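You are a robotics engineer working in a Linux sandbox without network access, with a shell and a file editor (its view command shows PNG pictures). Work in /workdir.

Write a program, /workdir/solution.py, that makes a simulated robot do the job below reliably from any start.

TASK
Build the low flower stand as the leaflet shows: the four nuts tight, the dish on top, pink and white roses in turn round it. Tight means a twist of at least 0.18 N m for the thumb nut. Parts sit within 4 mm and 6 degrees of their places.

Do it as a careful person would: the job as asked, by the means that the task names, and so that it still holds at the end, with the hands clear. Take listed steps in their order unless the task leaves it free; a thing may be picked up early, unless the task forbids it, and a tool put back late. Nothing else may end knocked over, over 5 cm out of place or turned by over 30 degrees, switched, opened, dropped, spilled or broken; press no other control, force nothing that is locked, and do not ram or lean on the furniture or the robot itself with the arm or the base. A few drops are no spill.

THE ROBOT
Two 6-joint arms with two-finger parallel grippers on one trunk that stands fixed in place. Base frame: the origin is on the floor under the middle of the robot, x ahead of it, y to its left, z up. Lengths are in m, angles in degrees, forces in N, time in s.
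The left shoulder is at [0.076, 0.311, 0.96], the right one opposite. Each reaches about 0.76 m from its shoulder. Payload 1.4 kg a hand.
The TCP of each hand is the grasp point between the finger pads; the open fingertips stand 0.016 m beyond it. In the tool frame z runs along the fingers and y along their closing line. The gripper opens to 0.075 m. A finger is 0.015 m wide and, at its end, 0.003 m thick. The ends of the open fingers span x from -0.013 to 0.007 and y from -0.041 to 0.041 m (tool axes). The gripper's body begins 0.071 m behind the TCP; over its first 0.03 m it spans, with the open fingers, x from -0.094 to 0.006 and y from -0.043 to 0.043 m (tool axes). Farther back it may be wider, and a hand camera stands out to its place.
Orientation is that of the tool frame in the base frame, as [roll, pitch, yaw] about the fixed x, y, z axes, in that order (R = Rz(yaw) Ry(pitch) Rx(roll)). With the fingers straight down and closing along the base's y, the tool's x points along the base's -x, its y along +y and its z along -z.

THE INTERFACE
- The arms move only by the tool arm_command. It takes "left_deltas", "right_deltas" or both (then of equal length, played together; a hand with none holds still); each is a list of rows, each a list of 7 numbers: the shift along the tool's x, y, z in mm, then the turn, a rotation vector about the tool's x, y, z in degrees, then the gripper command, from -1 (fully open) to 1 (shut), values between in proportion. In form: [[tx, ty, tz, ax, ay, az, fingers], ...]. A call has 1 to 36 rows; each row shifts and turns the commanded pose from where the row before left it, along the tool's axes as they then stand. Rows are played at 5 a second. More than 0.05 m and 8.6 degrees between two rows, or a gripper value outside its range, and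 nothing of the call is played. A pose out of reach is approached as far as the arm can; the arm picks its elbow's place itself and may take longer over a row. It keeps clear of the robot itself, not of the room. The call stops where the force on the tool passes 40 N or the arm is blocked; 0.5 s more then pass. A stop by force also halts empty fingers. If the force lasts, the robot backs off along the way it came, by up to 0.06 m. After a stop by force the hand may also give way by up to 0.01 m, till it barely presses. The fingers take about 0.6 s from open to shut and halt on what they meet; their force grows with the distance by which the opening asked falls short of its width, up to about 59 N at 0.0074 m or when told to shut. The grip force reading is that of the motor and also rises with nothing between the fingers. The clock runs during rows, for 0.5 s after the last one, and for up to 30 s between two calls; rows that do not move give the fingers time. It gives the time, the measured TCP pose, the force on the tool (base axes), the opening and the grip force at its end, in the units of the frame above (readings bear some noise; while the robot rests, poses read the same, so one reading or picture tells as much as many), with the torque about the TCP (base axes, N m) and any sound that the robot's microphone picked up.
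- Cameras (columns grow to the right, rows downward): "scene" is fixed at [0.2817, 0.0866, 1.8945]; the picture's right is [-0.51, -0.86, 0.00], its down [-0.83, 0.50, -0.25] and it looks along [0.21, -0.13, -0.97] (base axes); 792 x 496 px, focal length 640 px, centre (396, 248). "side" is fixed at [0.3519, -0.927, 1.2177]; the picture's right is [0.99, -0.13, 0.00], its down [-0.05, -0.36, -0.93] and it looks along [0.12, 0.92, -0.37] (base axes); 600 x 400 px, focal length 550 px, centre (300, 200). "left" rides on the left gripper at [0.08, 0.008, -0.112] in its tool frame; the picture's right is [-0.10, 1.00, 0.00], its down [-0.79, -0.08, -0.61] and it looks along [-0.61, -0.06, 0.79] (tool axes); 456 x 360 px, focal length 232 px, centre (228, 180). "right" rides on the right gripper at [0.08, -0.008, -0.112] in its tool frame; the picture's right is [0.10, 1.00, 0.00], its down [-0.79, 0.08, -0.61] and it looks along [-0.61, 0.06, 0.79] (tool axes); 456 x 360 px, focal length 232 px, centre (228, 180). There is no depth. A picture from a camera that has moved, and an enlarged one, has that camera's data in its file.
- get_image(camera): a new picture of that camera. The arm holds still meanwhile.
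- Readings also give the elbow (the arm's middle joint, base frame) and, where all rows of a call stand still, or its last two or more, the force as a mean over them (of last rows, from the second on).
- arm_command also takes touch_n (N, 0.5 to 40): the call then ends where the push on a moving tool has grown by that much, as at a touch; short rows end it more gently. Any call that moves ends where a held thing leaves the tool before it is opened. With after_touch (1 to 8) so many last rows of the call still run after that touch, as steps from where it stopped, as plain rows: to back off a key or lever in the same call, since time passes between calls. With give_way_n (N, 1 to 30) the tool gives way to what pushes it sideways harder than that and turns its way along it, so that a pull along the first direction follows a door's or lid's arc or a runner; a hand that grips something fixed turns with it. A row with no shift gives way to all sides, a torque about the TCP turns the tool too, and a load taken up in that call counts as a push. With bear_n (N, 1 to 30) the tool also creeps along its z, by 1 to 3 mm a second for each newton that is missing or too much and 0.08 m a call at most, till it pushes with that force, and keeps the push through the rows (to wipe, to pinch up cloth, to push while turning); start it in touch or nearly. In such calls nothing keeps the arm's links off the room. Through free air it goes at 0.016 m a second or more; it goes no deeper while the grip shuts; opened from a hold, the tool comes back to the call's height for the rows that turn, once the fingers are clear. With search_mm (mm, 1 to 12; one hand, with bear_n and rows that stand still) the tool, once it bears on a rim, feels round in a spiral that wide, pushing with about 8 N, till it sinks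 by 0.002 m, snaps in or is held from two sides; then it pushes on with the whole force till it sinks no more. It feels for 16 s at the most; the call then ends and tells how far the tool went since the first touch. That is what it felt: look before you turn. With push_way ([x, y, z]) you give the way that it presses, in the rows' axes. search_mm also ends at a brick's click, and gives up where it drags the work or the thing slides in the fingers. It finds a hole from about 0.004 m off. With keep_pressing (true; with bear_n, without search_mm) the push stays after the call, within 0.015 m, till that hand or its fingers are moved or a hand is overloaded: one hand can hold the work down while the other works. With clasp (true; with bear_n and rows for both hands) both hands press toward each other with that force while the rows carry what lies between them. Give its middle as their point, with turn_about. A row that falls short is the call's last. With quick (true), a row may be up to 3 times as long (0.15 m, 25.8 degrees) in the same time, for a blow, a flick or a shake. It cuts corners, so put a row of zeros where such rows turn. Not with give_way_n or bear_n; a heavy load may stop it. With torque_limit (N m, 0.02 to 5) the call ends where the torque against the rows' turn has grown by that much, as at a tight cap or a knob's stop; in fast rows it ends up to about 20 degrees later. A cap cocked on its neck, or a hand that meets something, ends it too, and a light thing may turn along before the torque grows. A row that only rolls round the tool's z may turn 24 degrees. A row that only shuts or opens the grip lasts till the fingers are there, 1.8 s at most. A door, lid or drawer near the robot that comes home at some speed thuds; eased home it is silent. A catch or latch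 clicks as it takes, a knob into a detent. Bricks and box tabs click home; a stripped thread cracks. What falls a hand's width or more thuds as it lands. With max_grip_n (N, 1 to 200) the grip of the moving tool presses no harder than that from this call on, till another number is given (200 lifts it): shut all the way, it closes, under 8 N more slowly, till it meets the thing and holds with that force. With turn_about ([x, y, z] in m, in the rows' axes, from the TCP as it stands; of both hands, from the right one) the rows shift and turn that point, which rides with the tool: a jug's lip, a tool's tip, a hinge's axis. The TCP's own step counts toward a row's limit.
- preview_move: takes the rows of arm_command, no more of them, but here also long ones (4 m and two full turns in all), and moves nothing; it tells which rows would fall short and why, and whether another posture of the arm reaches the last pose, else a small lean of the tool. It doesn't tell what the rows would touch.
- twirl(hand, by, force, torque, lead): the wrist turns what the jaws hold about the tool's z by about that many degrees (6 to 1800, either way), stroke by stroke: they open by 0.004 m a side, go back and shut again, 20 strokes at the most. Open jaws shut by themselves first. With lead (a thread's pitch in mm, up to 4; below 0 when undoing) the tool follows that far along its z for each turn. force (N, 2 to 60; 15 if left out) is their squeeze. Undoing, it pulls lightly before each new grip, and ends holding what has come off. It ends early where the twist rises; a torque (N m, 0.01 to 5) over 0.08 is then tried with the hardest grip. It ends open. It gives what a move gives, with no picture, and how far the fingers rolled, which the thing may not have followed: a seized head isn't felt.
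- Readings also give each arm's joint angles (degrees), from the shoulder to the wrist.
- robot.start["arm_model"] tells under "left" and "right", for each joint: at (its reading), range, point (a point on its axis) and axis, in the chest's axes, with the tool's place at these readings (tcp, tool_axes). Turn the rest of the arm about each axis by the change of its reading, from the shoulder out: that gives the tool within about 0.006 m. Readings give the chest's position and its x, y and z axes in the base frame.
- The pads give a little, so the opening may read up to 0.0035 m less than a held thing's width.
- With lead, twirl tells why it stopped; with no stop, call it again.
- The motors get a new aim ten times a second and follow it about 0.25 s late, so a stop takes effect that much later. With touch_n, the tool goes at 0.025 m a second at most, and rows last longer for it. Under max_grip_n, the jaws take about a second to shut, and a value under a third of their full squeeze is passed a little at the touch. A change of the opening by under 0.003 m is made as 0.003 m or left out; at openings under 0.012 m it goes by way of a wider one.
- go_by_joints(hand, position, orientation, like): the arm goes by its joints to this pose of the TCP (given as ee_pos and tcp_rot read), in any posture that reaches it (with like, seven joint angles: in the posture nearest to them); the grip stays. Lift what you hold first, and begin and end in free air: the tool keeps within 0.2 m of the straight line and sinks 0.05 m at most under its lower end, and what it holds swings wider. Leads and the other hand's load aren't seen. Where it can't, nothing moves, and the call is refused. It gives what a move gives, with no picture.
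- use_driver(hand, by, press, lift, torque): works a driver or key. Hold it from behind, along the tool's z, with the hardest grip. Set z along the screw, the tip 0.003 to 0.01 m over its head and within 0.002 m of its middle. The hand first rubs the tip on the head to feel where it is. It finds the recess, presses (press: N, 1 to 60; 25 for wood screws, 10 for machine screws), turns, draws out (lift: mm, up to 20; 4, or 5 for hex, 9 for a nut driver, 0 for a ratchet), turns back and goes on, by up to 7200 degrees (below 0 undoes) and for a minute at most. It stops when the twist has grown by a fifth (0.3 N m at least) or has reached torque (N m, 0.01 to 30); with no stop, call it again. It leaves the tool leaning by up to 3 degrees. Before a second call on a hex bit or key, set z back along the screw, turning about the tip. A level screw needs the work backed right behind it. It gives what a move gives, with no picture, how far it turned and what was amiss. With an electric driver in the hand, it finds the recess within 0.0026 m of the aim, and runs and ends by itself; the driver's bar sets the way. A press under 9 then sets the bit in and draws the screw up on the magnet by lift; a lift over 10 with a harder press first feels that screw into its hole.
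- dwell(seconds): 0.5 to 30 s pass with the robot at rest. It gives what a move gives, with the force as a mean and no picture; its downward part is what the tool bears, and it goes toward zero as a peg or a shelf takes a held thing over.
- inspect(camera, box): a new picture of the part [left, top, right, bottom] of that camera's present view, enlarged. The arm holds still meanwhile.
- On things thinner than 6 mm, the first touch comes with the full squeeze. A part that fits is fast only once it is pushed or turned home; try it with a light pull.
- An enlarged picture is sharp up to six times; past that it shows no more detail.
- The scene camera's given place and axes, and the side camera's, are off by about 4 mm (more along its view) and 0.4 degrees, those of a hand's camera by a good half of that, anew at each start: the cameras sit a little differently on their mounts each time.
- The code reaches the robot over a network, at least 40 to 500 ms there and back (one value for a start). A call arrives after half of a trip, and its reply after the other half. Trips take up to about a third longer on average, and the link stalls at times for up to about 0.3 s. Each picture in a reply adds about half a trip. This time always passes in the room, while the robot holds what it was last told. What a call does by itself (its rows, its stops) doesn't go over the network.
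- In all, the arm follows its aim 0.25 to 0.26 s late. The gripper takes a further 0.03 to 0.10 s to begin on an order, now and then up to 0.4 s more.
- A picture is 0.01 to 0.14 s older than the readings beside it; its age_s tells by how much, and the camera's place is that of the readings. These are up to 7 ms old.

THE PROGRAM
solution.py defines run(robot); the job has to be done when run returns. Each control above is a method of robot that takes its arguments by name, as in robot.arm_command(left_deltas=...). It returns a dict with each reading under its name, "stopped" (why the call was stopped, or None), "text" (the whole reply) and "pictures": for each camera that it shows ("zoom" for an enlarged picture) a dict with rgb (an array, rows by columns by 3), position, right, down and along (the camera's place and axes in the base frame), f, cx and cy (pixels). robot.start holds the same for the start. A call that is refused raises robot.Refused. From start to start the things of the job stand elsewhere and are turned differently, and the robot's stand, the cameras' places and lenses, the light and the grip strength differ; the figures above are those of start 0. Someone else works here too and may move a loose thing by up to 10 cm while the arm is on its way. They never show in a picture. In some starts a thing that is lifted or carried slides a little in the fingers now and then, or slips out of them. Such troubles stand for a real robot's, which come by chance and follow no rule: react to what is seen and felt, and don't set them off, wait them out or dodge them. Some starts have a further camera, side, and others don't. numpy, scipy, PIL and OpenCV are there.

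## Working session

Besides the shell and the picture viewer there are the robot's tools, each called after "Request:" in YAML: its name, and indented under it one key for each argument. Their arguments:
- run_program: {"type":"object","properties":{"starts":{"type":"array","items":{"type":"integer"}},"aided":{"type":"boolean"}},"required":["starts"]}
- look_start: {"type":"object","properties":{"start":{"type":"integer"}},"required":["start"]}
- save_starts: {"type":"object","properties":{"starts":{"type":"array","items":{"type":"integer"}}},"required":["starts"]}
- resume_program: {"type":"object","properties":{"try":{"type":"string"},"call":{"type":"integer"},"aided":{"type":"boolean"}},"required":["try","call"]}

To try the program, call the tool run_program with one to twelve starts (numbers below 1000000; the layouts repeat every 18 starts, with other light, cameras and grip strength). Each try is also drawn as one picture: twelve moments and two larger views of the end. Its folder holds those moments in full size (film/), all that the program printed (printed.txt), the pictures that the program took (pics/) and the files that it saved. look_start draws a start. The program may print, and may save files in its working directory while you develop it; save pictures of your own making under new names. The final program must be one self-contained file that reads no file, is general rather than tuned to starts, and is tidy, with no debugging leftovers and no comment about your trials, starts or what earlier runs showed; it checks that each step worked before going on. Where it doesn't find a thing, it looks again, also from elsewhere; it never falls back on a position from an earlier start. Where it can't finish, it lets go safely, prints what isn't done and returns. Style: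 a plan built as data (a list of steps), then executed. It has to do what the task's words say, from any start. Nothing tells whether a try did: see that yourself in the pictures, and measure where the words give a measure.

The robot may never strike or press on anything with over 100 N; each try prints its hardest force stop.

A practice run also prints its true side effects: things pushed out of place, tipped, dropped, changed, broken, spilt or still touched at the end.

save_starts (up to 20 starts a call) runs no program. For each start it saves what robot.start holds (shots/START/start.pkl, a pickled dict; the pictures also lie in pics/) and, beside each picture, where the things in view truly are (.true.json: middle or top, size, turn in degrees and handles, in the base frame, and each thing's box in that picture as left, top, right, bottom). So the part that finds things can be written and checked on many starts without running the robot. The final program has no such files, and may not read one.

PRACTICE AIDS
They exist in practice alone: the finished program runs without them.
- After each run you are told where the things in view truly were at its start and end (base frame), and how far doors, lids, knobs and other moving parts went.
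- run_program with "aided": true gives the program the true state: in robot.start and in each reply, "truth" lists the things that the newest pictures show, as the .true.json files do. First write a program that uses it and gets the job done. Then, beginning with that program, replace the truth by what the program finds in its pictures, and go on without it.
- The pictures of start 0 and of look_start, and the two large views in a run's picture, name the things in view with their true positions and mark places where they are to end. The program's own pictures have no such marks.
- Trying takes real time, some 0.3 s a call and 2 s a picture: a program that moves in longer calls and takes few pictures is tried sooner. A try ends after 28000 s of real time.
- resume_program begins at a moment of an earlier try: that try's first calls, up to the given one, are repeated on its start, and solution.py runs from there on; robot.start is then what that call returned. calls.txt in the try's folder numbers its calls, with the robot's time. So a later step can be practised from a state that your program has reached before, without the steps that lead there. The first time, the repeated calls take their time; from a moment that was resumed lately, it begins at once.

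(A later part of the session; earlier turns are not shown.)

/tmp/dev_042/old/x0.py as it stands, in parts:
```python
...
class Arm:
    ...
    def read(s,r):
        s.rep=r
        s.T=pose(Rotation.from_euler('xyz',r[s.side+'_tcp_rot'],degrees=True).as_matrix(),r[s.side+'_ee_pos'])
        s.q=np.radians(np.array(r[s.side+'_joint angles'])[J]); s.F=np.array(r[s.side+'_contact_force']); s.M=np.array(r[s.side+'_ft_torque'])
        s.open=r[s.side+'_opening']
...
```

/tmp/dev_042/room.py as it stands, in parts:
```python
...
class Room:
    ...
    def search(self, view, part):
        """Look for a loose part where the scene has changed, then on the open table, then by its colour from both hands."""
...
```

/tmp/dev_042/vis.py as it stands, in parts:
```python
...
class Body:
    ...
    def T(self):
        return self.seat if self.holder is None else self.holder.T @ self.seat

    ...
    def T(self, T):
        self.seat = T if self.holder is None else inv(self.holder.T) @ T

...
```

Request:
run_program:
  starts: [77,78,79,80,81,82,83,84,85,86,87,88]

```text
start 77: the program ran to its end; ended at 2867 s after 1308 calls; force stops 0; side effects: none; picture: runs/042_start77/film.png
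truly, at the start (base frame, m): gilt post middle [0.689, 0.189, 0.84], turned -90.0 degrees; gilt post middle [0.635, 0.188, 0.84], turned -90.0 degrees; gilt post middle [0.581, 0.188, 0.84], turned -90.0 degrees; gilt post middle [0.527, 0.187, 0.84], turned -90.0 degrees; gilt top plate middle [0.694, 0.347, 0.751], turned -77.0 degrees; flower dish middle [0.711, -0.245, 0.792], turned -102.0 degrees; pink silk rose middle [0.518, -0.159, 0.776], turned -108.0 degrees; white silk rose middle [0.461, -0.141, 0.776], turned -108.0 degrees; pink silk rose middle [0.5, -0.216, 0.776], turned -108.0 degrees; white silk rose middle [0.443, -0.198, 0.776], turned -108.0 degrees; pink silk rose middle [0.482, -0.273, 0.776], turned -108.0 degrees; white silk rose middle [0.425, -0.255, 0.776], turned -108.0 degrees; pink silk rose middle [0.464, -0.33, 0.776], turned -108.0 degrees; white silk rose middle [0.406, -0.312, 0.776], turned -108.0 degrees; thumb nut middle [0.404, 0.195, 0.751], turned -113.0 degrees; thumb nut middle [0.478, 0.38, 0.751], turned -85.0 degrees
truly, at the end (base frame, m): gilt post middle [0.524, 0.066, 0.836], turned -92.0 degrees; gilt post middle [0.524, -0.066, 0.836], turned -93.0 degrees; gilt post middle [0.656, 0.066, 0.836], turned -91.0 degrees; gilt post middle [0.656, -0.066, 0.836], turned -91.0 degrees; gilt top plate middle [0.59, 0.0, 0.925], turned -90.0 degrees; flower dish middle [0.59, 0.0, 0.969], turned -89.0 degrees; pink silk rose middle [0.642, 0.023, 0.979], turned -141.0 degrees; white silk rose middle [0.611, 0.054, 0.979], turned -60.0 degrees; pink silk rose middle [0.613, -0.054, 0.979], turned -149.0 degrees; white silk rose middle [0.568, -0.054, 0.979], turned -43.0 degrees; pink silk rose middle [0.536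, -0.024, 0.979], turned -152.0 degrees; white silk rose middle [0.643, -0.022, 0.979], turned -123.0 degrees; pink silk rose middle [0.567, 0.053, 0.979], turned -67.0 degrees; white silk rose middle [0.536, 0.022, 0.979], turned -113.0 degrees; thumb nut middle [0.656, -0.066, 0.928], turned -180.0 degrees; thumb nut middle [0.524, 0.066, 0.928], turned -73.0 degrees

start 78: the program ran to its end; ended at 2655 s after 1153 calls; force stops 0; side effects: none; picture: runs/042_start78/film.png
truly, at the start (base frame, m): gilt post middle [0.545, 0.179, 0.84], turned -82.0 degrees; gilt post middle [0.491, 0.172, 0.84], turned -82.0 degrees; gilt post middle [0.438, 0.164, 0.84], turned -82.0 degrees; gilt post middle [0.384, 0.157, 0.84], turned -82.0 degrees; gilt top plate middle [0.709, 0.259, 0.751], turned -86.0 degrees; flower dish middle [0.662, -0.231, 0.792], turned -94.0 degrees; pink silk rose middle [0.443, -0.151, 0.776], turned -74.0 degrees; white silk rose middle [0.385, -0.168, 0.776], turned -74.0 degrees; pink silk rose middle [0.459, -0.209, 0.776], turned -74.0 degrees; white silk rose middle [0.401, -0.225, 0.776], turned -74.0 degrees; pink silk rose middle [0.475, -0.267, 0.776], turned -74.0 degrees; white silk rose middle [0.418, -0.283, 0.776], turned -74.0 degrees; pink silk rose middle [0.492, -0.324, 0.776], turned -74.0 degrees; white silk rose middle [0.434, -0.341, 0.776], turned -74.0 degrees; thumb nut middle [0.426, 0.308, 0.751], turned -68.0 degrees; thumb nut middle [0.532, 0.375, 0.751], turned -59.0 degrees
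truly, at the end (base frame, m): gilt post middle [0.474, -0.066, 0.836], turned -93.0 degrees; gilt post middle [0.474, 0.066, 0.836], turned -92.0 degrees; gilt post middle [0.606, -0.066, 0.836], turned -93.0 degrees; gilt post middle [0.606, 0.066, 0.836], turned -3.0 degrees; gilt top plate middle [0.54, 0.0, 0.925], turned -89.0 degrees; flower dish middle [0.539, 0.0, 0.969], turned -90.0 degrees; pink silk rose middle [0.592, 0.023, 0.979], turned -142.0 degrees; white silk rose middle [0.562, 0.053, 0.979], turned -21.0 degrees; pink silk rose middle [0.517, 0.054, 0.979], turned -45.0 degrees; white silk rose middle [0.485, 0.022, 0.979], turned 53.0 degrees; pink silk rose middle [0.486, -0.023, 0.979], turned 30.0 degrees; white silk rose middle [0.518, -0.053, 0.979], turned -31.0 degrees; pink silk rose middle [0.562, -0.053, 0.979], turned 24.0 degrees; white silk rose middle [0.593, -0.022, 0.979], turned 37.0 degrees; thumb nut middle [0.474, 0.066, 0.928], turned -54.0 degrees; thumb nut middle [0.474, -0.066, 0.928], turned -73.0 degrees

start 79: the program ran to its end; ended at 3233 s after 1297 calls; force stops 0; side effects: silk rose is still touched; picture: runs/042_start79/film.png
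truly, at the start (base frame, m): gilt post middle [0.68, 0.14, 0.84], turned -101.0 degrees; gilt post middle [0.627, 0.15, 0.84], turned -101.0 degrees; gilt post middle [0.574, 0.16, 0.84], turned -101.0 degrees; gilt post middle [0.521, 0.17, 0.84], turned -101.0 degrees; gilt top plate middle [0.642, 0.337, 0.751], turned -102.0 degrees; flower dish middle [0.647, -0.213, 0.792], turned -88.0 degrees; pink silk rose middle [0.513, -0.196, 0.776], turned -101.0 degrees; white silk rose middle [0.454, -0.185, 0.776], turned -101.0 degrees; pink silk rose middle [0.501, -0.255, 0.776], turned -101.0 degrees; white silk rose middle [0.442, -0.244, 0.776], turned -101.0 degrees; pink silk rose middle [0.489, -0.314, 0.776], turned -101.0 degrees; white silk rose middle [0.43, -0.302, 0.776], turned -101.0 degrees; pink silk rose middle [0.477, -0.373, 0.776], turned -101.0 degrees; white silk rose middle [0.419, -0.361, 0.776], turned -101.0 degrees; thumb nut middle [0.396, 0.231, 0.751], turned -111.0 degrees; thumb nut middle [0.417, 0.356, 0.751], turned -59.0 degrees
truly, at the end (base frame, m): gilt post middle [0.474, 0.067, 0.836], turned -92.0 degrees; gilt post middle [0.472, -0.065, 0.836], turned -92.0 degrees; gilt post middle [0.606, 0.066, 0.836], turned -93.0 degrees; gilt post middle [0.604, -0.066, 0.836], turned -92.0 degrees; gilt top plate middle [0.538, 0.001, 0.925], turned 179.0 degrees; flower dish middle [0.538, 0.0, 0.969], turned -90.0 degrees; pink silk rose middle [0.592, 0.022, 0.979], turned -149.0 degrees; white silk rose middle [0.56, 0.053, 0.979], turned -67.0 degrees; pink silk rose middle [0.561, -0.053, 0.979], turned -136.0 degrees; white silk rose middle [0.442, -0.243, 0.776], turned -101.0 degrees; pink silk rose middle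 [0.485, -0.021, 0.979], turned -143.0 degrees; white silk rose middle [0.277, -0.54, 1.084], turned -69.0 degrees; pink silk rose middle [0.516, 0.055, 0.979], turned -74.0 degrees; white silk rose middle [0.484, 0.022, 0.979], turned 58.0 degrees; thumb nut middle [0.604, -0.066, 0.928], turned -84.0 degrees; thumb nut middle [0.472, -0.065, 0.928], turned -74.0 degrees
Trouble: the rose has slipped out of the fingers
Trouble: a rose is nowhere to be seen
Trouble: a rose is nowhere to be seen
Trouble: a rose is nowhere to be seen
Trouble: a rose is nowhere to be seen
Trouble: a rose is nowhere to be seen
Trouble: a rose is nowhere to be seen
Trouble: a rose is nowhere to be seen
FAILED the white rose in hole 6

start 80: the program ran to its end; ended at 2677 s after 1132 calls; force stops 1, the hardest at 40 N; side effects: none; picture: runs/042_start80/film.png
truly, at the start (base frame, m): gilt post middle [0.62, 0.134, 0.84], turned -98.0 degrees; gilt post middle [0.567, 0.141, 0.84], turned -98.0 degrees; gilt post middle [0.513, 0.148, 0.84], turned -98.0 degrees; gilt post middle [0.46, 0.156, 0.84], turned -98.0 degrees; gilt top plate middle [0.649, 0.316, 0.751], turned -89.0 degrees; flower dish middle [0.635, -0.187, 0.792], turned -93.0 degrees; pink silk rose middle [0.508, -0.174, 0.776], turned -106.0 degrees; white silk rose middle [0.45, -0.157, 0.776], turned -106.0 degrees; pink silk rose middle [0.491, -0.232, 0.776], turned -106.0 degrees; white silk rose middle [0.434, -0.215, 0.776], turned -106.0 degrees; pink silk rose middle [0.474, -0.289, 0.776], turned -106.0 degrees; white silk rose middle [0.417, -0.273, 0.776], turned -106.0 degrees; pink silk rose middle [0.458, -0.347, 0.776], turned -106.0 degrees; white silk rose middle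 [0.4, -0.33, 0.776], turned -106.0 degrees; thumb nut middle [0.366, 0.313, 0.751], turned -83.0 degrees; thumb nut middle [0.446, 0.32, 0.751], turned -118.0 degrees
truly, at the end (base frame, m): gilt post middle [0.474, 0.066, 0.836], turned -93.0 degrees; gilt post middle [0.474, -0.066, 0.836], turned -93.0 degrees; gilt post middle [0.606, 0.066, 0.836], turned -92.0 degrees; gilt post middle [0.606, -0.066, 0.836], turned -91.0 degrees; gilt top plate middle [0.539, 0.001, 0.925], turned -90.0 degrees; flower dish middle [0.538, 0.001, 0.969], turned -89.0 degrees; pink silk rose middle [0.562, -0.052, 0.979], turned -157.0 degrees; white silk rose middle [0.56, 0.055, 0.979], turned -90.0 degrees; pink silk rose middle [0.485, -0.023, 0.979], turned -149.0 degrees; white silk rose middle [0.592, -0.02, 0.979], turned -120.0 degrees; pink silk rose middle [0.515, 0.054, 0.979], turned -171.0 degrees; white silk rose middle [0.518, -0.053, 0.979], turned 159.0 degrees; pink silk rose middle [0.592, 0.024, 0.979], turned -59.0 degrees; white silk rose middle [0.484, 0.022, 0.979], turned -112.0 degrees; thumb nut middle [0.606, -0.066, 0.928], turned -114.0 degrees; thumb nut middle [0.606, 0.066, 0.928], turned -132.0 degrees
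Trouble: the nut is not where it was

start 81: the program ran to its end; ended at 2543 s after 1078 calls; force stops 0; side effects: none; picture: runs/042_start81/film.png
truly, at the start (base frame, m): gilt post middle [0.615, 0.141, 0.84], turned -88.0 degrees; gilt post middle [0.561, 0.139, 0.84], turned -88.0 degrees; gilt post middle [0.507, 0.136, 0.84], turned -88.0 degrees; gilt post middle [0.453, 0.134, 0.84], turned -88.0 degrees; gilt top plate middle [0.669, 0.277, 0.751], turned -93.0 degrees; flower dish middle [0.638, -0.238, 0.792], turned -74.0 degrees; pink silk rose middle [0.443, -0.156, 0.776], turned -84.0 degrees; white silk rose middle [0.383, -0.163, 0.776], turned -84.0 degrees; pink silk rose middle [0.449, -0.216, 0.776], turned -84.0 degrees; white silk rose middle [0.39, -0.222, 0.776], turned -84.0 degrees; pink silk rose middle [0.456, -0.275, 0.776], turned -84.0 degrees; white silk rose middle [0.396, -0.282, 0.776], turned -84.0 degrees; pink silk rose middle [0.462, -0.335, 0.776], turned -84.0 degrees; white silk rose middle [0.403, -0.342, 0.776], turned -84.0 degrees; thumb nut middle [0.413, 0.228, 0.751], turned -111.0 degrees; thumb nut middle [0.374, 0.376, 0.751], turned -106.0 degrees
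truly, at the end (base frame, m): gilt post middle [0.474, 0.066, 0.836], turned -92.0 degrees; gilt post middle [0.474, -0.066, 0.836], turned -92.0 degrees; gilt post middle [0.606, 0.066, 0.836], turned -90.0 degrees; gilt post middle [0.606, -0.065, 0.836], turned -91.0 degrees; gilt top plate middle [0.539, 0.0, 0.925], turned -90.0 degrees; flower dish middle [0.538, 0.0, 0.969], turned -90.0 degrees; pink silk rose middle [0.592, 0.023, 0.979], turned -149.0 degrees; white silk rose middle [0.561, 0.053, 0.979], turned -23.0 degrees; pink silk rose middle [0.485, -0.022, 0.979], turned -7.0 degrees; white silk rose middle [0.517, -0.054, 0.979], turned -44.0 degrees; pink silk rose middle [0.516, 0.053, 0.979], turned -75.0 degrees; white silk rose middle [0.484, 0.021, 0.979], turned 59.0 degrees; pink silk rose middle [0.561, -0.053, 0.979], turned 23.0 degrees; white silk rose middle [0.593, -0.022, 0.979], turned 38.0 degrees; thumb nut middle [0.606, -0.065, 0.928], turned -98.0 degrees; thumb nut middle [0.606, 0.065, 0.928], turned -143.0 degrees

start 82: the program ran to its end; ended at 2639 s after 1130 calls; force stops 0; side effects: none; picture: runs/042_start82/film.png
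truly, at the start (base frame, m): gilt post middle [0.599, 0.153, 0.84], turned -91.0 degrees; gilt post middle [0.545, 0.155, 0.84], turned -91.0 degrees; gilt post middle [0.491, 0.156, 0.84], turned -91.0 degrees; gilt post middle [0.437, 0.157, 0.84], turned -91.0 degrees; gilt top plate middle [0.693, 0.354, 0.751], turned -90.0 degrees; flower dish middle [0.636, -0.25, 0.792], turned -92.0 degrees; pink silk rose middle [0.512, -0.15, 0.776], turned -89.0 degrees; white silk rose middle [0.452, -0.151, 0.776], turned -89.0 degrees; pink silk rose middle [0.513, -0.21, 0.776], turned -89.0 degrees; white silk rose middle [0.453, -0.211, 0.776], turned -89.0 degrees; pink silk rose middle [0.514, -0.27, 0.776], turned -89.0 degrees; white silk rose middle [0.454, -0.271, 0.776], turned -89.0 degrees; pink silk rose middle [0.515, -0.33, 0.776], turned -89.0 degrees; white silk rose middle [0.455, -0.331, 0.776], turned -89.0 degrees; thumb nut middle [0.55, 0.225, 0.751], turned -90.0 degrees; thumb nut middle [0.508, 0.398, 0.751], turned -126.0 degrees
truly, at the end (base frame, m): gilt post middle [0.474, -0.066, 0.836], turned -93.0 degrees; gilt post middle [0.474, 0.066, 0.836], turned -92.0 degrees; gilt post middle [0.605, -0.066, 0.836], turned -90.0 degrees; gilt post middle [0.606, 0.066, 0.836], turned -92.0 degrees; gilt top plate middle [0.54, 0.0, 0.925], turned -89.0 degrees; flower dish middle [0.539, -0.001, 0.969], turned -89.0 degrees; pink silk rose middle [0.593, 0.023, 0.979], turned -148.0 degrees; white silk rose middle [0.56, 0.053, 0.979], turned -81.0 degrees; pink silk rose middle [0.562, -0.054, 0.979], turned 9.0 degrees; white silk rose middle [0.594, -0.022, 0.979], turned 9.0 degrees; pink silk rose middle [0.516, 0.052, 0.979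], turned -66.0 degrees; white silk rose middle [0.484, 0.02, 0.979], turned 52.0 degrees; pink silk rose middle [0.487, -0.024, 0.979], turned -15.0 degrees; white silk rose middle [0.519, -0.055, 0.979], turned -29.0 degrees; thumb nut middle [0.605, -0.065, 0.928], turned -33.0 degrees; thumb nut middle [0.474, -0.066, 0.928], turned -139.0 degrees
Trouble: the nut is not where it was

start 83: the program ran to its end; ended at 2751 s after 1124 calls; force stops 0; side effects: none; picture: runs/042_start83/film.png
truly, at the start (base frame, m): gilt post middle [0.554, 0.175, 0.84], turned -76.0 degrees; gilt post middle [0.501, 0.162, 0.84], turned -76.0 degrees; gilt post middle [0.449, 0.149, 0.84], turned -76.0 degrees; gilt post middle [0.396, 0.136, 0.84], turned -76.0 degrees; gilt top plate middle [0.687, 0.334, 0.751], turned -106.0 degrees; flower dish middle [0.638, -0.204, 0.792], turned -96.0 degrees; pink silk rose middle [0.471, -0.183, 0.776], turned -82.0 degrees; white silk rose middle [0.412, -0.191, 0.776], turned -82.0 degrees; pink silk rose middle [0.479, -0.243, 0.776], turned -82.0 degrees; white silk rose middle [0.419, -0.251, 0.776], turned -82.0 degrees; pink silk rose middle [0.487, -0.302, 0.776], turned -82.0 degrees; white silk rose middle [0.427, -0.31, 0.776], turned -82.0 degrees; pink silk rose middle [0.495, -0.362, 0.776], turned -82.0 degrees; white silk rose middle [0.435, -0.37, 0.776], turned -82.0 degrees; thumb nut middle [0.47, 0.254, 0.751], turned -111.0 degrees; thumb nut middle [0.399, 0.347, 0.751], turned -87.0 degrees
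truly, at the end (base frame, m): gilt post middle [0.474, 0.066, 0.836], turned -1.0 degrees; gilt post middle [0.474, -0.066, 0.836], turned -92.0 degrees; gilt post middle [0.606, 0.066, 0.836], turned -90.0 degrees; gilt post middle [0.605, -0.066, 0.836], turned -90.0 degrees; gilt top plate middle [0.54, 0.0, 0.925], turned -180.0 degrees; flower dish middle [0.539, -0.001, 0.969], turned -90.0 degrees; pink silk rose middle [0.594, 0.021, 0.979], turned -143.0 degrees; white silk rose middle [0.563, 0.052, 0.979], turned -23.0 degrees; pink silk rose middle [0.517, 0.053, 0.979], turned -38.0 degrees; white silk rose middle [0.487, 0.022, 0.979], turned 50.0 degrees; pink silk rose middle [0.485, -0.023, 0.979], turned 29.0 degrees; white silk rose middle [0.517, -0.053, 0.979], turned -30.0 degrees; pink silk rose middle [0.562, -0.054, 0.979], turned 30.0 degrees; white silk rose middle [0.593, -0.023, 0.979], turned 38.0 degrees; thumb nut middle [0.474, -0.066, 0.928], turned -117.0 degrees; thumb nut middle [0.606, 0.066, 0.928], turned -114.0 degrees

start 84: the program ran to its end; ended at 2705 s after 1093 calls; force stops 0; side effects: none; picture: runs/042_start84/film.png
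truly, at the start (base frame, m): gilt post middle [0.633, 0.186, 0.84], turned -91.0 degrees; gilt post middle [0.579, 0.187, 0.84], turned -91.0 degrees; gilt post middle [0.525, 0.188, 0.84], turned -91.0 degrees; gilt post middle [0.471, 0.189, 0.84], turned -91.0 degrees; gilt top plate middle [0.64, 0.335, 0.751], turned -95.0 degrees; flower dish middle [0.634, -0.228, 0.792], turned -86.0 degrees; pink silk rose middle [0.479, -0.163, 0.776], turned -101.0 degrees; white silk rose middle [0.42, -0.151, 0.776], turned -101.0 degrees; pink silk rose middle [0.468, -0.222, 0.776], turned -101.0 degrees; white silk rose middle [0.409, -0.21, 0.776], turned -101.0 degrees; pink silk rose middle [0.456, -0.281, 0.776], turned -101.0 degrees; white silk rose middle [0.397, -0.269, 0.776], turned -101.0 degrees; pink silk rose middle [0.445, -0.34, 0.776], turned -101.0 degrees; white silk rose middle [0.386, -0.328, 0.776], turned -101.0 degrees; thumb nut middle [0.399, 0.328, 0.751], turned -120.0 degrees; thumb nut middle [0.462, 0.369, 0.751], turned -92.0 degrees
truly, at the end (base frame, m): gilt post middle [0.474, -0.066, 0.836], turned -93.0 degrees; gilt post middle [0.474, 0.066, 0.836], turned -92.0 degrees; gilt post middle [0.605, -0.066, 0.836], turned -90.0 degrees; gilt post middle [0.606, 0.066, 0.836], turned -92.0 degrees; gilt top plate middle [0.54, 0.0, 0.925], turned -89.0 degrees; flower dish middle [0.539, -0.001, 0.969], turned -90.0 degrees; pink silk rose middle [0.592, 0.022, 0.979], turned -148.0 degrees; white silk rose middle [0.561, 0.053, 0.979], turned -60.0 degrees; pink silk rose middle [0.562, -0.054, 0.979], turned -151.0 degrees; white silk rose middle [0.592, -0.023, 0.979], turned 16.0 degrees; pink silk rose middle [0.486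, -0.023, 0.979], turned -142.0 degrees; white silk rose middle [0.517, -0.055, 0.979], turned 158.0 degrees; pink silk rose middle [0.517, 0.053, 0.979], turned -75.0 degrees; white silk rose middle [0.486, 0.022, 0.979], turned -120.0 degrees; thumb nut middle [0.606, 0.066, 0.928], turned -132.0 degrees; thumb nut middle [0.474, 0.066, 0.928], turned -76.0 degrees

start 85: the program ran to its end; ended at 2374 s after 1048 calls; force stops 0; side effects: none; picture: runs/042_start85/film.png
truly, at the start (base frame, m): gilt post middle [0.636, 0.161, 0.84], turned -99.0 degrees; gilt post middle [0.583, 0.17, 0.84], turned -99.0 degrees; gilt post middle [0.529, 0.179, 0.84], turned -99.0 degrees; gilt post middle [0.476, 0.188, 0.84], turned -99.0 degrees; gilt top plate middle [0.639, 0.336, 0.751], turned -89.0 degrees; flower dish middle [0.624, -0.233, 0.792], turned -101.0 degrees; pink silk rose middle [0.473, -0.154, 0.776], turned -100.0 degrees; white silk rose middle [0.414, -0.143, 0.776], turned -100.0 degrees; pink silk rose middle [0.463, -0.213, 0.776], turned -100.0 degrees; white silk rose middle [0.404, -0.202, 0.776], turned -100.0 degrees; pink silk rose middle [0.452, -0.272, 0.776], turned -100.0 degrees; white silk rose middle [0.393, -0.261, 0.776], turned -100.0 degrees; pink silk rose middle [0.442, -0.331, 0.776], turned -100.0 degrees; white silk rose middle [0.383, -0.321, 0.776], turned -100.0 degrees; thumb nut middle [0.371, 0.261, 0.751], turned -122.0 degrees; thumb nut middle [0.494, 0.408, 0.751], turned -102.0 degrees
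truly, at the end (base frame, m): gilt post middle [0.474, 0.066, 0.836], turned -92.0 degrees; gilt post middle [0.474, -0.066, 0.836], turned -93.0 degrees; gilt post middle [0.606, 0.066, 0.836], turned -91.0 degrees; gilt post middle [0.606, -0.066, 0.836], turned -90.0 degrees; gilt top plate middle [0.54, 0.0, 0.925], turned -89.0 degrees; flower dish middle [0.539, -0.001, 0.969], turned -89.0 degrees; pink silk rose middle [0.592, 0.022, 0.979], turned -149.0 degrees; white silk rose middle [0.561, 0.053, 0.979], turned -51.0 degrees; pink silk rose middle [0.562, -0.054, 0.979], turned -149.0 degrees; white silk rose middle [0.594, -0.022, 0.979], turned -120.0 degrees; pink silk rose middle [0.486, -0.024, 0.979], turned -150.0 degrees; white silk rose middle [0.518, -0.055, 0.979], turned 158.0 degrees; pink silk rose middle [0.516, 0.053, 0.979], turned -75.0 degrees; white silk rose middle [0.485, 0.02, 0.979], turned 52.0 degrees; thumb nut middle [0.605, -0.065, 0.928], turned -116.0 degrees; thumb nut middle [0.474, -0.066, 0.928], turned -120.0 degrees
Trouble: the nut is not where it was

start 86: the program ran to its end; ended at 2544 s after 1097 calls; force stops 0; side effects: none; picture: runs/042_start86/film.png
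truly, at the start (base frame, m): gilt post middle [0.527, 0.225, 0.84], turned -49.0 degrees; gilt post middle [0.487, 0.189, 0.84], turned -49.0 degrees; gilt post middle [0.446, 0.153, 0.84], turned -49.0 degrees; gilt post middle [0.405, 0.118, 0.84], turned -49.0 degrees; gilt top plate middle [0.436, 0.355, 0.751], turned -56.0 degrees; flower dish middle [0.727, -0.112, 0.792], turned -20.0 degrees; pink silk rose middle [0.528, -0.166, 0.776], turned -35.0 degrees; white silk rose middle [0.494, -0.215, 0.776], turned -35.0 degrees; pink silk rose middle [0.577, -0.2, 0.776], turned -35.0 degrees; white silk rose middle [0.543, -0.249, 0.776], turned -35.0 degrees; pink silk rose middle [0.627, -0.234, 0.776], turned -35.0 degrees; white silk rose middle [0.593, -0.283, 0.776], turned -35.0 degrees; pink silk rose middle [0.676, -0.268, 0.776], turned -35.0 degrees; white silk rose middle [0.642, -0.317, 0.776], turned -35.0 degrees; thumb nut middle [0.32, 0.114, 0.751], turned -40.0 degrees; thumb nut middle [0.252, 0.178, 0.751], turned -35.0 degrees
truly, at the end (base frame, m): gilt post middle [0.43, 0.028, 0.836], turned -137.0 degrees; gilt post middle [0.616, 0.028, 0.836], turned -47.0 degrees; gilt post middle [0.523, -0.064, 0.836], turned -135.0 degrees; gilt post middle [0.523, 0.121, 0.836], turned -47.0 degrees; gilt top plate middle [0.523, 0.029, 0.925], turned -135.0 degrees; flower dish middle [0.522, 0.029, 0.969], turned 0.0 degrees; pink silk rose middle [0.576, 0.007, 0.979], turned -15.0 degrees; white silk rose middle [0.576, 0.051, 0.979], turned -38.0 degrees; pink silk rose middle [0.544, 0.083, 0.979], turned 52.0 degrees; white silk rose middle [0.5, 0.083, 0.979], turned 22.0 degrees; pink silk rose middle [0.468, 0.051, 0.979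], turned 30.0 degrees; white silk rose middle [0.468, 0.007, 0.979], turned 90.0 degrees; pink silk rose middle [0.5, -0.024, 0.979], turned -13.0 degrees; white silk rose middle [0.545, -0.024, 0.979], turned 22.0 degrees; thumb nut middle [0.523, -0.064, 0.928], turned -14.0 degrees; thumb nut middle [0.616, 0.028, 0.928], turned 23.0 degrees

start 87: the program ran to its end; ended at 2681 s after 1094 calls; force stops 0; side effects: none; picture: runs/042_start87/film.png
truly, at the start (base frame, m): gilt post middle [0.571, 0.155, 0.84], turned -86.0 degrees; gilt post middle [0.517, 0.151, 0.84], turned -86.0 degrees; gilt post middle [0.464, 0.147, 0.84], turned -86.0 degrees; gilt post middle [0.41, 0.143, 0.84], turned -86.0 degrees; gilt top plate middle [0.64, 0.329, 0.751], turned -79.0 degrees; flower dish middle [0.647, -0.246, 0.792], turned -93.0 degrees; pink silk rose middle [0.473, -0.131, 0.776], turned -83.0 degrees; white silk rose middle [0.413, -0.138, 0.776], turned -83.0 degrees; pink silk rose middle [0.48, -0.19, 0.776], turned -83.0 degrees; white silk rose middle [0.42, -0.197, 0.776], turned -83.0 degrees; pink silk rose middle [0.487, -0.25, 0.776], turned -83.0 degrees; white silk rose middle [0.428, -0.257, 0.776], turned -83.0 degrees; pink silk rose middle [0.494, -0.309, 0.776], turned -83.0 degrees; white silk rose middle [0.435, -0.317, 0.776], turned -83.0 degrees; thumb nut middle [0.363, 0.22, 0.751], turned -123.0 degrees; thumb nut middle [0.485, 0.395, 0.751], turned -58.0 degrees
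truly, at the end (base frame, m): gilt post middle [0.474, -0.066, 0.836], turned -93.0 degrees; gilt post middle [0.474, 0.066, 0.836], turned -92.0 degrees; gilt post middle [0.606, -0.065, 0.836], turned -90.0 degrees; gilt post middle [0.606, 0.066, 0.836], turned -91.0 degrees; gilt top plate middle [0.54, 0.0, 0.925], turned -90.0 degrees; flower dish middle [0.539, 0.0, 0.969], turned -88.0 degrees; pink silk rose middle [0.591, 0.024, 0.979], turned -165.0 degrees; white silk rose middle [0.56, 0.053, 0.979], turned -45.0 degrees; pink silk rose middle [0.564, -0.053, 0.979], turned 10.0 degrees; white silk rose middle [0.594, -0.02, 0.979], turned 32.0 degrees; pink silk rose middle [0.515, 0.053, 0.979], turned -66.0 degrees; white silk rose middle [0.485, 0.02, 0.979], turned 53.0 degrees; pink silk rose middle [0.486, -0.025, 0.979], turned -14.0 degrees; white silk rose middle [0.519, -0.055, 0.979], turned -28.0 degrees; thumb nut middle [0.606, 0.066, 0.928], turned -163.0 degrees; thumb nut middle [0.474, -0.066, 0.928], turned -71.0 degrees

start 88: the program ran to its end; ended at 2778 s after 1113 calls; force stops 0; side effects: none; picture: runs/042_start88/film.png
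truly, at the start (base frame, m): gilt post middle [0.701, 0.221, 0.84], turned -85.0 degrees; gilt post middle [0.647, 0.216, 0.84], turned -85.0 degrees; gilt post middle [0.594, 0.211, 0.84], turned -85.0 degrees; gilt post middle [0.54, 0.206, 0.84], turned -85.0 degrees; gilt top plate middle [0.648, 0.366, 0.751], turned -102.0 degrees; flower dish middle [0.65, -0.13, 0.792], turned -89.0 degrees; pink silk rose middle [0.495, -0.113, 0.776], turned -110.0 degrees; white silk rose middle [0.438, -0.092, 0.776], turned -110.0 degrees; pink silk rose middle [0.474, -0.169, 0.776], turned -110.0 degrees; white silk rose middle [0.417, -0.148, 0.776], turned -110.0 degrees; pink silk rose middle [0.453, -0.225, 0.776], turned -110.0 degrees; white silk rose middle [0.397, -0.204, 0.776], turned -110.0 degrees; pink silk rose middle [0.432, -0.281, 0.776], turned -110.0 degrees; white silk rose middle [0.376, -0.26, 0.776], turned -110.0 degrees; thumb nut middle [0.394, 0.371, 0.751], turned -127.0 degrees; thumb nut middle [0.458, 0.405, 0.751], turned -60.0 degrees
truly, at the end (base frame, m): gilt post middle [0.474, -0.016, 0.836], turned -93.0 degrees; gilt post middle [0.474, 0.116, 0.836], turned -92.0 degrees; gilt post middle [0.605, -0.016, 0.836], turned -90.0 degrees; gilt post middle [0.606, 0.116, 0.836], turned -92.0 degrees; gilt top plate middle [0.539, 0.05, 0.925], turned -180.0 degrees; flower dish middle [0.539, 0.051, 0.969], turned -91.0 degrees; pink silk rose middle [0.593, 0.072, 0.979], turned -159.0 degrees; white silk rose middle [0.563, 0.103, 0.979], turned -106.0 degrees; pink silk rose middle [0.561, -0.003, 0.979], turned -150.0 degrees; white silk rose middle [0.517, -0.003, 0.979], turned -46.0 degrees; pink silk rose middle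 [0.485, 0.029, 0.979], turned -144.0 degrees; white silk rose middle [0.593, 0.028, 0.979], turned -121.0 degrees; pink silk rose middle [0.517, 0.104, 0.979], turned -166.0 degrees; white silk rose middle [0.486, 0.074, 0.979], turned -113.0 degrees; thumb nut middle [0.606, 0.116, 0.928], turned -159.0 degrees; thumb nut middle [0.474, 0.116, 0.928], turned -43.0 degrees
```

```bash
cd /workdir; n=$(grep -n "has slipped" runs/042_start79/log.txt | head -1 | cut -d: -f1); sed -n "$((n-45)),$((n+12))p" runs/042_start79/log.txt | cut -c1-260; echo; grep -n -B14 -A8 '!!' runs/042_start80/log.txt | cut -c1-260 | head -70
```

```text
[992 2477]    settle [ 0.43 -0.44  2.17  0.13 -0.25  0.13]
[994 2477] lock right 233 143 [ 0.14 -0.86 -0.62 -0.04  0.    0.03]
[994 2477] lock right 234 147 [ 0.51 -0.42 -0.76 -0.29  0.17  0.25]
[994 2477]   stand 173 115 [ 0.22  0.16  0.05 -0.05  0.05  0.09]
[994 2477] lock left 493 287 [ 0.06 -0.52  0.33 -0.07 -0.05 -0.03]
[994 2477] lock left 489 301 [-0.35 -1.88  0.09 -0.1  -0.07  0.36]
[994 2477]   stand 415 268 [-0.04  0.03  0.08 -0.01 -0.01  0.01]
[994 2477]   hold rose [0.73] [0. 0. 0. 0. 0. 0.]
[994 2477] look [('rose', [(45, 42), (42, 25)], array([-0.05, -0.03, -0.02, -0.05,  0.05,  0.  ]))]
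[994 2477] hover [ 0.33  0.49  2.78  0.22 -0.31  0.09] [-0.07 -0.27 -0.1   0.07  0.09 -0.01]
[995 2486] dipped [-0.91  0.68 -8.06  0.03  0.17 -0.11]
[996 2490] sunk [-0.03 -1.68  0.53 -0.01  0.07 -0.19]
[999 2492] lock right 226 118 [ 0.72 -0.45 -0.25 -0.06  0.06  0.08]
[999 2492] lock right 229 127 [ 0.86 -0.27 -0.2  -0.31  0.14 -0.52]
[999 2492]   stand 177 104 [-0.01 -0.13  0.03 -0.04  0.01  0.03]
[999 2492] lock left 456 269 [-0.02 -0.23  0.47 -0.06 -0.03 -0.03]
[999 2492] lock left 453 280 [-0.54 -0.62  0.46 -0.04 -0.1   0.09]
[999 2492]   stand 398 249 [ 0.    0.01  0.03 -0.02  0.01  0.02]
[999 2492]   hold rose [0.72] [0. 0. 0. 0. 0. 0.]
[999 2492] look [('rose', [(11, 9), (16, 14)], array([-0.09, -0.67,  0.3 ,  0.43, -0.12, -0.  ]))]
[999 2492] sits rose [-1.28 -1.32  1.29  0.18  0.08 -0.03]
[1003 2500] lock right 241 134 [-1.4   1.68 -0.98 -0.11  0.17  0.08]
[1003 2500] lock right 247 137 [-1.68  1.39 -0.46  0.49  0.31 -0.41]
[1003 2500]   stand 178 107 [ 0.06  0.15 -0.03 -0.08  0.03  0.02]
[1003 2500] lock left 527 299 [ 0.01 -0.05  0.17 -0.04 -0.01 -0.01]
[1003 2500] lock left 524 300 [-0.14  0.    0.16 -0.06 -0.03 -0.  ]
[1003 2500]   stand 422 253 [-0.01 -0.01 -0.   -0.03  0.    0.02]
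[1003 2500] look [('rose', [(10, 9), (24, 17)], array([-0.59, -0.84,  0.43,  0.62, -0.36,  0.  ]))]
[1003 2500] left rose 26 34
[1003 2500] sits rose [-0.59 -0.84  0.43  0.62 -0.36  0.  ]
[1003 2500] DONE the white rose in hole 4 107
[1003 2500] CHECKPOINT the white rose in hole 6
[1004 2506] route left 0 0 [30. 30.]
[1006 2513] route right 0 0 [21.78 30.  ]
[1008 2521] option rose right 0.69 [ 0.43 -0.31  0.75] 0 to [ 0.52 -0.06  0.95] (47, 50, 50)
[1010 2526] route right 0 0 [30.   15.42]
[1012 2532] lock right 162 136 [ 0.24 -1.35 -0.24  0.24 -0.3  -0.15]
[1012 2532]   stand 0 0 [0. 0. 0. 0. 0. 0.]
[1012 2532] look [('rose rack', [(112, 112)], array([-0.01,  1.59,  0.  , -0.  ,  0.  ,  0.19])), ('rose', [(22, 13)], array([-0.08,  0.02, -0.  ,  0.  , -0.11,  0.  ]))]
[1014 2535] lock right 157 131 [-0.87  0.88 -0.5   0.06 -0.06  0.13]
[1014 2535]   stand 0 0 [0. 0. 0. 0. 0. 0.]
[1014 2535] look [('rose rack', [(106, 106)], array([ 0.73, -0.88,  0.  , -0.  ,  0.  , -0.19])), ('rose', [(20, 10)], array([ 0.02,  0.07, -0.  , -0.02, -0.01,  0.  ]))]
[1015 2537]    settle [ 0.35 -0.6  -0.71 -0.5  -0.25 -0.33]
[1015 2537] settle miss [ 0.35 -0.6  -0.71 -0.5  -0.25 -0.33] [-0.07 -0.27 -0.1   0.07  0.09 -0.01]
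[1016 2538] shut 0.0403 0.0 [ 1.02 -1.39 -0.37 -0.35 -0.42 -0.4 ]
[1017 2541] TROUBLE the rose has slipped out of the fingers 
[1020 2545] route right 0 0.04 [19.01 30.  ]
[1025 2552] SLOT 0.13163428
[1025 2552]   peak (568, 328) 47.3
[1026 2552]   identify (568, 328) 0.027 [(np.float32(0.11), 106), (np.float32(0.07), 63), (np.float32(0.06), 66), (np.float32(0.05), 63), (np.float32(0.04), 62)]
[1026 2552] SEARCH rose scene [0.   0.11] (array([ 0.44, -0.31,  0.79]), 106)
[1026 2552]   peak (770, 137) 8.8
[1027 2552]   identify (770, 137) 0.0 [(np.float32(0.04), 119), (np.float32(0.02), 67), (np.float32(-0.03), 121), (np.float32(-0.03), 151), (np.float32(-0.03), 148)]
[1027 2552]   peak (593, 358) 8.0
[1028 2552]   identify (593, 358) 0.008 [(np.float32(0.08), 68), (np.float32(0.02), 95), (np.float32(-0.0), 95), (np.float32(-0.01), 97), (np.float32(-0.02), 92)]
[1028 2552]   peak (528, 328) 7.6
[1029 2552]   identify (528, 328) 0.005 [(0.2, 97), (np.float32(-0.03), 119)]
[1029 2552]   peak (546, 337) 6.4

699-[502 1135]   stand 56 55 [-0.18  0.15 -0.5   0.03  0.04 -0.  ]
700-[502 1135] look [('nut', [(43, 31)], array([ 1.06,  0.41,  0.  , -0.  , -0.  ,  0.  ]))]
701-[504 1138] lock left 164 120 [ 0.24 -0.65 -0.25  0.07  0.08 -0.08]
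702-[504 1138]   stand 28 26 [-0.04 -0.06 -0.25  0.03  0.02 -0.  ]
703-[504 1138] look [('nut', [(41, 24)], array([-0.59,  0.  , -0.  , -0.  , -0.  ,  0.  ]))]
704-[505 1140]   text arm_command clock: 1140.2
705-left_ee_pos: [0.436, 0.2633, 0.7463]
706-left_tcp_rot: [178.2, 46.2, -178.6]
707-left_contact_force: [-0.6, -0.4, 1.1]
708-left_ft_torque: [-0.03, -0.01, -0.02]
709-left_opening: 0.0421
710-left_gripper_force: 0.1
711-left_joint angles: [8.8, 31.7, 0.0, 143.9, -41.2, 99.2, 7.1]
712-left_elbow: [0.2169, 0.276, 1.1
713:[505 1140]   !! arm_command stopped in row 3 (left hand): the force on the tool passed its limit at 40 N (the readings are from after the stop); the commanded pose is now the measured one {}
714-[505 1140]    settle [ 3.65 -0.16  2.31 -0.33 -1.24 -0.33]
715-[506 1143]    settle [ 2.15 -0.82  2.77 -0.14 -1.04 -0.41]
716-[507 1146]    settle [-1.2  -0.51  2.54  0.01 -0.22 -0.19]
717-[508 1149]    settle [-1.31 -0.41  2.44 -0.07 -0.21 -0.06]
718-[509 1152] settle miss [-0.94 -0.41  2.46 -0.14 -0.31  0.06] [ 0.02  0.06 -0.12  0.05 -0.06 -0.05]
719-[510 1153] shut 0.0248 15.3 [-1.05 -0.93  2.47 -0.14 -0.31 -0.04]
720-[511 1155] lifted 0.0246 21.3
721-[512 1156] route left 0.12 0.04 [25.48 14.98]
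```

```bash
cd /workdir; for s in 77 78 79 80 81 82 83 84 85 86 87 88; do echo == $s; grep -h "TROUBLE\|SLID\|SWUNG\|RELAY\|!!\|FIND AGAIN\|SEARCH" runs/042_start$s/log.txt | cut -c1-200 | head -12; done
```

```text
== 77
[108 210] SLID -0.001
[152 298] SWUNG post [0.63 0.86 0.59] [-0.01 -1.49  0.37  0.61 -0.01  0.21]
[160 316] SLID 0.002
[205 406] SWUNG post [0.66 0.83 0.59] [-0.28 -1.07 -0.11  1.44 -0.39 -0.2 ]
[801 1760] SWUNG dish [0.44 0.74 0.7 ] [ 3.06  1.72 -1.76  0.62 -2.62 -2.56]
[1220 2678] SWUNG rose [0.56 0.72 0.56] [  2.86  -1.15 -10.97   0.69   0.36   0.  ]
[1236 2712] SWUNG rose [0.52 0.69 0.52] [ 0.11  2.37 -8.07  2.83  1.72  0.04]
[1260 2762] SWUNG rose [0.44 0.65 0.27] [-0.84  1.6  -7.54  3.27  0.88 -0.05]
== 78
[57 122] SWUNG post [0.43 0.6  0.43] [-2.12  3.1  -1.25  0.52 -0.1  -0.35]
[303 647] SWUNG nut [0.62 0.76 0.64] [ 1.56 -3.03  0.28 -0.72 -1.86 -0.04]
[306 650] SWUNG nut [0.6  0.72 0.61] [ 1.87 -0.92 -0.4  -1.07 -0.11  0.06]
[565 1251] SWUNG nut [0.56 0.78 0.48] [ 0.03 -2.29  0.1  -0.89 -0.36 -0.02]
[978 2251] SWUNG rose [0.6  0.78 0.76] [ 6.14 -3.19  0.54 -3.49 -6.38 -0.02]
== 79
[115 261] SWUNG post [0.4  0.57 0.85] [ 0.73  1.17 -0.3  -0.12 -2.95  0.71]
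[426 993] SWUNG nut [0.59 0.74 0.6 ] [ 0.57 -2.85  0.63  0.2  -1.48 -0.02]
[840 2071] SWUNG rose [0.57 0.7  0.55] [ 0.08 -0.72  0.77  0.41  1.    0.02]
[1017 2541] TROUBLE the rose has slipped out of the fingers 
[1026 2552] SEARCH rose scene [0.   0.11] (array([ 0.44, -0.31,  0.79]), 106)
[1032 2552] SEARCH rose scene [0.   0.04 0.08 0.2  0.   0.26 0.24] (array([ 0.54, -0.05,  0.92]), 83)
[1036 2577] SEARCH rose left [0] None
[1043 2596] SEARCH rose right [0.   0.26] (array([ 0.42, -0.03,  0.82]), 152)
[1049 2616] SEARCH rose left [0] None
[1057 2634] SEARCH rose right [0.   0.21 0.27] (array([0.49, 0.13, 0.78]), 122)
[1057 2634] TROUBLE a rose is nowhere to be seen 
[1065 2650] SEARCH rose scene [0.   0.06] (array([ 0.41, -0.33,  0.77]), 65)
== 80
[139 298] SLID 0.0105
[145 308] SLID 0.006500000000000001
[153 318] SWUNG post [0.61 0.85 0.44] [-1.04  0.89 10.32  0.01 -0.28 -1.55]
[235 485] SWUNG plate [0.45 0.84] [ 7.91 -7.37 -2.09 -0.15 -0.49 -2.82]
[261 545] TROUBLE the nut is not where it was 
[275 561] SEARCH nut scene [0.   0.   0.75] (array([0.44, 0.25, 0.74]), 0)
[505 1140]   !! arm_command stopped in row 3 (left hand): the force on the tool passed its limit at 40 N (the readings are from after the stop); the commanded pose is now the measured one {}
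[845 1981] SWUNG rose [0.43 0.51 0.59] [-1.83 -0.58  1.16  0.23  4.99  0.13]
[870 2028] FIND AGAIN base [-1.07  0.85  0.   -0.01 -0.    0.15] 379 866
== 81
[147 301] SWUNG post [0.51 0.87 0.59] [ 0.01 -1.83  0.53  0.03 -0.05 -0.06]
[168 346] SLID 0.002
[170 346] SWUNG post [0.6  0.79 0.46] [-0.04  1.23 -0.78  0.15  0.34 -2.4 ]
[180 370] SLID 0.002
[225 463] SWUNG post [0.65 0.64 0.88] [-0.36  0.16  0.03  0.42  2.81 -0.47]
[979 2322] SWUNG rose [0.56 0.59 0.72] [-0.05  0.54  1.86  0.13  0.2  -0.06]
[1052 2476] SWUNG rose [0.44 0.61 0.37] [ 0.14 -0.71  0.8   0.1   0.6  -0.  ]
== 82
[514 1175] TROUBLE the nut is not where it was 
[523 1184] SEARCH nut scene [0.   0.   0.87] (array([0.48, 0.27, 0.74]), 0)
[538 1220] SWUNG nut [0.53 0.74 0.52] [-0.16 -2.92  0.04 -1.47 -0.77 -0.03]
[729 1705]   !! arm_command stopped in row 1 (left hand): the held thing left the tool; the commanded pose is now the measured one {}
[819 1913] SWUNG rose [0.34 0.61 0.24] [-4.78 12.43  3.92 14.15  4.67 -0.22]
[827 1930] SWUNG rose [0.49 0.48 0.68] [  4.02 -11.22  -0.75 -14.81  -5.2    0.47]
[861 2013] SWUNG rose [0.56 0.71 0.7 ] [-0.2  -0.09  1.89  0.46  1.02  0.03]
== 83
[57 127] SLID 0.0045000000000000005
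[107 231] SWUNG post [0.58 0.84 0.54] [-0.41 -1.56 -0.18  0.95 -0.21  0.03]
[149 326] SWUNG post [0.53 0.91 0.54] [-0.04 -1.83  0.83  0.32  0.05  0.06]
[745 1812] SWUNG dish [0.38 0.69 0.69] [ 4.33  1.68 -2.74  1.21 -3.48 -1.18]
[953 2324] SWUNG rose [0.61 0.74 0.58] [ 4.15 -1.99  0.87 -2.54 -5.71 -0.08]
== 84
[181 402] SWUNG post [0.56 0.68 0.55] [-0.3  -1.72  0.64  0.4   2.97 -0.47]
[403 928] SWUNG nut [0.56 0.7  0.55] [-2.03  3.4   0.11  2.78  0.46  0.03]
[792 1953] SWUNG rose [0.54 0.67 0.69] [ 0.17 -0.78  0.83  1.04  0.96  0.01]
== 85
[93 188] SLID -0.001
[296 647]   !! arm_command stopped in row 9 (right hand): the held thing left the tool; the commanded pose is now the measured one {}
[482 1034] TROUBLE the nut is not where it was 
[491 1043] SEARCH nut scene [0.   0.   0.98] (array([0.55, 0.27, 0.74]), 0)
== 86
[54 109] SWUNG post [0.44 0.61 0.48] [-3.5   0.21  3.36  0.96 -0.51 -1.09]
[102 212] SWUNG post [0.47 0.79 0.44] [ 0.02  2.66 -0.9   0.42  0.05  0.08]
[105 216] SWUNG post [0.52 0.77 0.52] [ 0.19  2.05 -1.37  0.3  -0.03 -0.09]
[156 328] SWUNG post [0.45 0.82 0.45] [-1.34 -2.27 -0.32 -0.33  0.18 -0.67]
[510 1169] SWUNG nut [0.45 0.74 0.52] [-2.15  0.68  0.08  1.11  0.92  0.09]
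[729 1739] SWUNG rose [0.57 0.69 0.6 ] [-4.75  3.12 -9.21  1.47  0.39 -0.01]
== 87
[144 317] SWUNG post [0.64 0.86 0.64] [-0.03 -1.03  0.69  0.78 -0.    0.37]
[1066 2609] SWUNG rose [0.6  0.72 0.77] [-0.02 -1.39 -0.04 -1.66 -0.22  0.04]
== 88
[99 231] SWUNG post [0.61 0.87 0.62] [ 0.28  0.03 -0.89  2.91 -0.86 -1.37]
[112 264] SLID 0.0015
[114 264] SWUNG post [0.58 0.64 0.81] [-1.02  0.15  1.37  0.43 -2.72  0.46]
[160 377] SWUNG post [0.52 0.8  0.52] [ 0.03 -1.26 -0.19  1.37  0.05  0.19]
[202 480] SWUNG post [0.56 0.79 0.57] [ 0.14 -1.96  0.07  1.06 -0.02 -1.5 ]
[302 708] SWUNG nut [0.57 0.74 0.68] [ 1.7  -0.7  -0.2  -0.76 -0.59  0.01]
[410 977] SWUNG nut [0.59 0.72 0.52] [ 1.3  -1.22  0.31  0.12 -0.25 -0.  ]
[716 1778]   !! arm_command stopped in row 1 (left hand): the held thing left the tool; the commanded pose is now the measured one {}
[749 1850] SWUNG dish [0.54 0.67 0.54] [-1.76  2.96  0.54 -0.32  0.15 -0.32]
```

```bash
cd /workdir; python - <<'E'
import glob,re,collections,numpy as np
R=collections.defaultdict(list)
for f in sorted(glob.glob('runs/0[34][0-9]_start*/log.txt')):
    if int(f[5:8])<33: continue
    L=open(f).read().split('\n');name=None
    for i,l in enumerate(L):
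        m=re.search(r'\] (?:fetch|option) (\w+)',l)
        if m: name=m.group(1)
        m=re.search(r'\] shut (\S+) (\S+)',l)
        if m:
            n=re.search(r'\] lifted (\S+) (\S+)',L[i+1])
            R[name].append((float(m.group(1))*1e3,float(m.group(2)),*((float(n.group(1))*1e3,float(n.group(2))) if n else (np.nan,np.nan)),f[5:16]))
for n,r in R.items():
    a=np.array([x[:4] for x in r]);print(n,len(a));print(np.nanpercentile(a,[0,1,5,50,95,99,100],axis=0).T.round(1))
    print([x for x in r if x[1]<0.5*np.median(a[:,1])][:12])
E
sed -n 690,704p runs/042_start80/log.txt | cut -c1-200
```

```text
post 211
[[ 0.   0.   0.  11.2 11.4 11.4 11.5]
 [35.9 40.  42.4 53.7 59.  59.2 59.4]
 [10.8 10.8 11.  11.2 11.4 11.4 11.4]
 [49.4 49.6 49.7 53.9 59.  59.3 60. ]]
[]
plate 46
[[33.9 34.  34.2 34.6 35.  35.1 35.1]
 [49.7 49.7 49.9 53.8 58.9 59.2 59.2]
 [33.9 34.  34.2 34.6 35.  35.1 35.1]
 [49.4 49.4 49.7 53.9 59.  59.2 59.3]]
[]
nut 155
[[21.9 22.8 23.7 24.4 24.8 26.2 27.7]
 [ 0.1  0.1  9.  20.4 24.3 25.4 25.7]
 [23.4 23.5 23.7 24.2 24.6 24.6 24.8]
 [ 6.7 16.7 20.6 21.8 25.8 26.2 26.5]]
[(26.0, 0.2, 24.8, 16.3, '033_start54'), (23.900000000000002, 9.1, 23.599999999999998, 21.7, '033_start57'), (24.2, 9.0, 23.8, 20.6, '033_start62'), (23.900000000000002, 9.3, 23.8, 21.5, '039_start65'), (24.1, 8.7, 23.8, 21.3, '039_start69'), (21.9, 0.1, nan, nan, '041_start66'), (24.299999999999997, 8.1, 24.0, 20.7, '041_start70'), (24.2, 4.5, 23.900000000000002, 21.5, '042_start83'), (24.299999999999997, 8.9, 24.0, 25.9, '042_start84'), (26.5, 0.1, 24.2, 6.7, '042_start87'), (25.4, 0.1, 24.2, 17.1, '042_start87')]
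dish 60
[[38.4 38.4 38.4 39.4 39.8 50.6 66.2]
 [19.  19.5 20.4 27.1 30.5 40.6 53.6]
 [38.4 38.4 38.6 39.4 39.8 51.2 64.6]
 [20.3 22.9 25.3 27.3 31.1 32.4 32.8]]
[]
rose 305
[[ 0.  35.3 36.4 37.2 37.8 39.2 40.3]
 [ 0.   0.   3.2 11.7 16.1 26.6 30. ]
 [36.  36.1 36.4 37.1 37.4 37.4 37.5]
 [ 8.7  8.9  9.7 13.8 15.7 16.6 17.1]]
[(37.3, 3.6, 36.900000000000006, 12.7, '033_start53'), (36.7, 4.0, 36.4, 14.7, '033_start56'), (37.199999999999996, 5.6, 37.199999999999996, 12.6, '033_start57'), (36.900000000000006, 3.5, 36.5, 13.8, '033_start57'), (37.400000000000006, 5.5, 37.199999999999996, 12.6, '033_start58'), (36.7, 4.5, 36.5, 15.6, '033_start61'), (37.1, 5.8, 36.8, 14.1, '033_start63'), (37.0, 3.1, 36.6, 14.1, '033_start63'), (37.3, 5.3, 37.0, 13.7, '033_start63'), (39.0, 0.1, 37.0, 14.1, '033_start63'), (37.199999999999996, 5.8, 36.900000000000006, 14.8, '039_start65'), (36.8, 3.0, 36.4, 14.6, '039_start66')]
None 1
[[39.  39.  39.  39.  39.  39.  39. ]
 [25.9 25.9 25.9 25.9 25.9 25.9 25.9]
 [39.  39.  39.  39.  39.  39.  39. ]
 [26.1 26.1 26.1 26.1 26.1 26.1 26.1]]
[]
[492 1116] look [('nut', [(74, 63)], array([ 0.42, -0.94, -0.03,  0.3 , -0.63,  0.  ]))]
[492 1116] height [ 0.42 -0.94  0.15  0.29 -0.63] 74 63
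[492 1116] DONE nut 2 270
[492 1116] CHECKPOINT nut 3
[493 1118] route left 0 0 [22.96 30.  ]
[496 1124]   closer rose rack 239 290 [ 0. -0. -0. -0.  0. -0.]
[498 1124] option nut left 0.6 [0.44 0.25 0.74] 0 to [ 0.47 -0.08  0.92] (5, 42, 50)
[500 1130] route left 0 0 [30. 30.]
[502 1135] lock left 262 229 [ 0.27  0.19  0.4  -0.21 -0.05  0.09]
[502 1135]   stand 56 55 [-0.18  0.15 -0.5   0.03  0.04 -0.  ]
[502 1135] look [('nut', [(43, 31)], array([ 1.06,  0.41,  0.  , -0.  , -0.  ,  0.  ]))]
[504 1138] lock left 164 120 [ 0.24 -0.65 -0.25  0.07  0.08 -0.08]
[504 1138]   stand 28 26 [-0.04 -0.06 -0.25  0.03  0.02 -0.  ]
[504 1138] look [('nut', [(41, 24)], array([-0.59,  0.  , -0.  , -0.  , -0.  ,  0.  ]))]
[505 1140]   text arm_command clock: 1140.2
```

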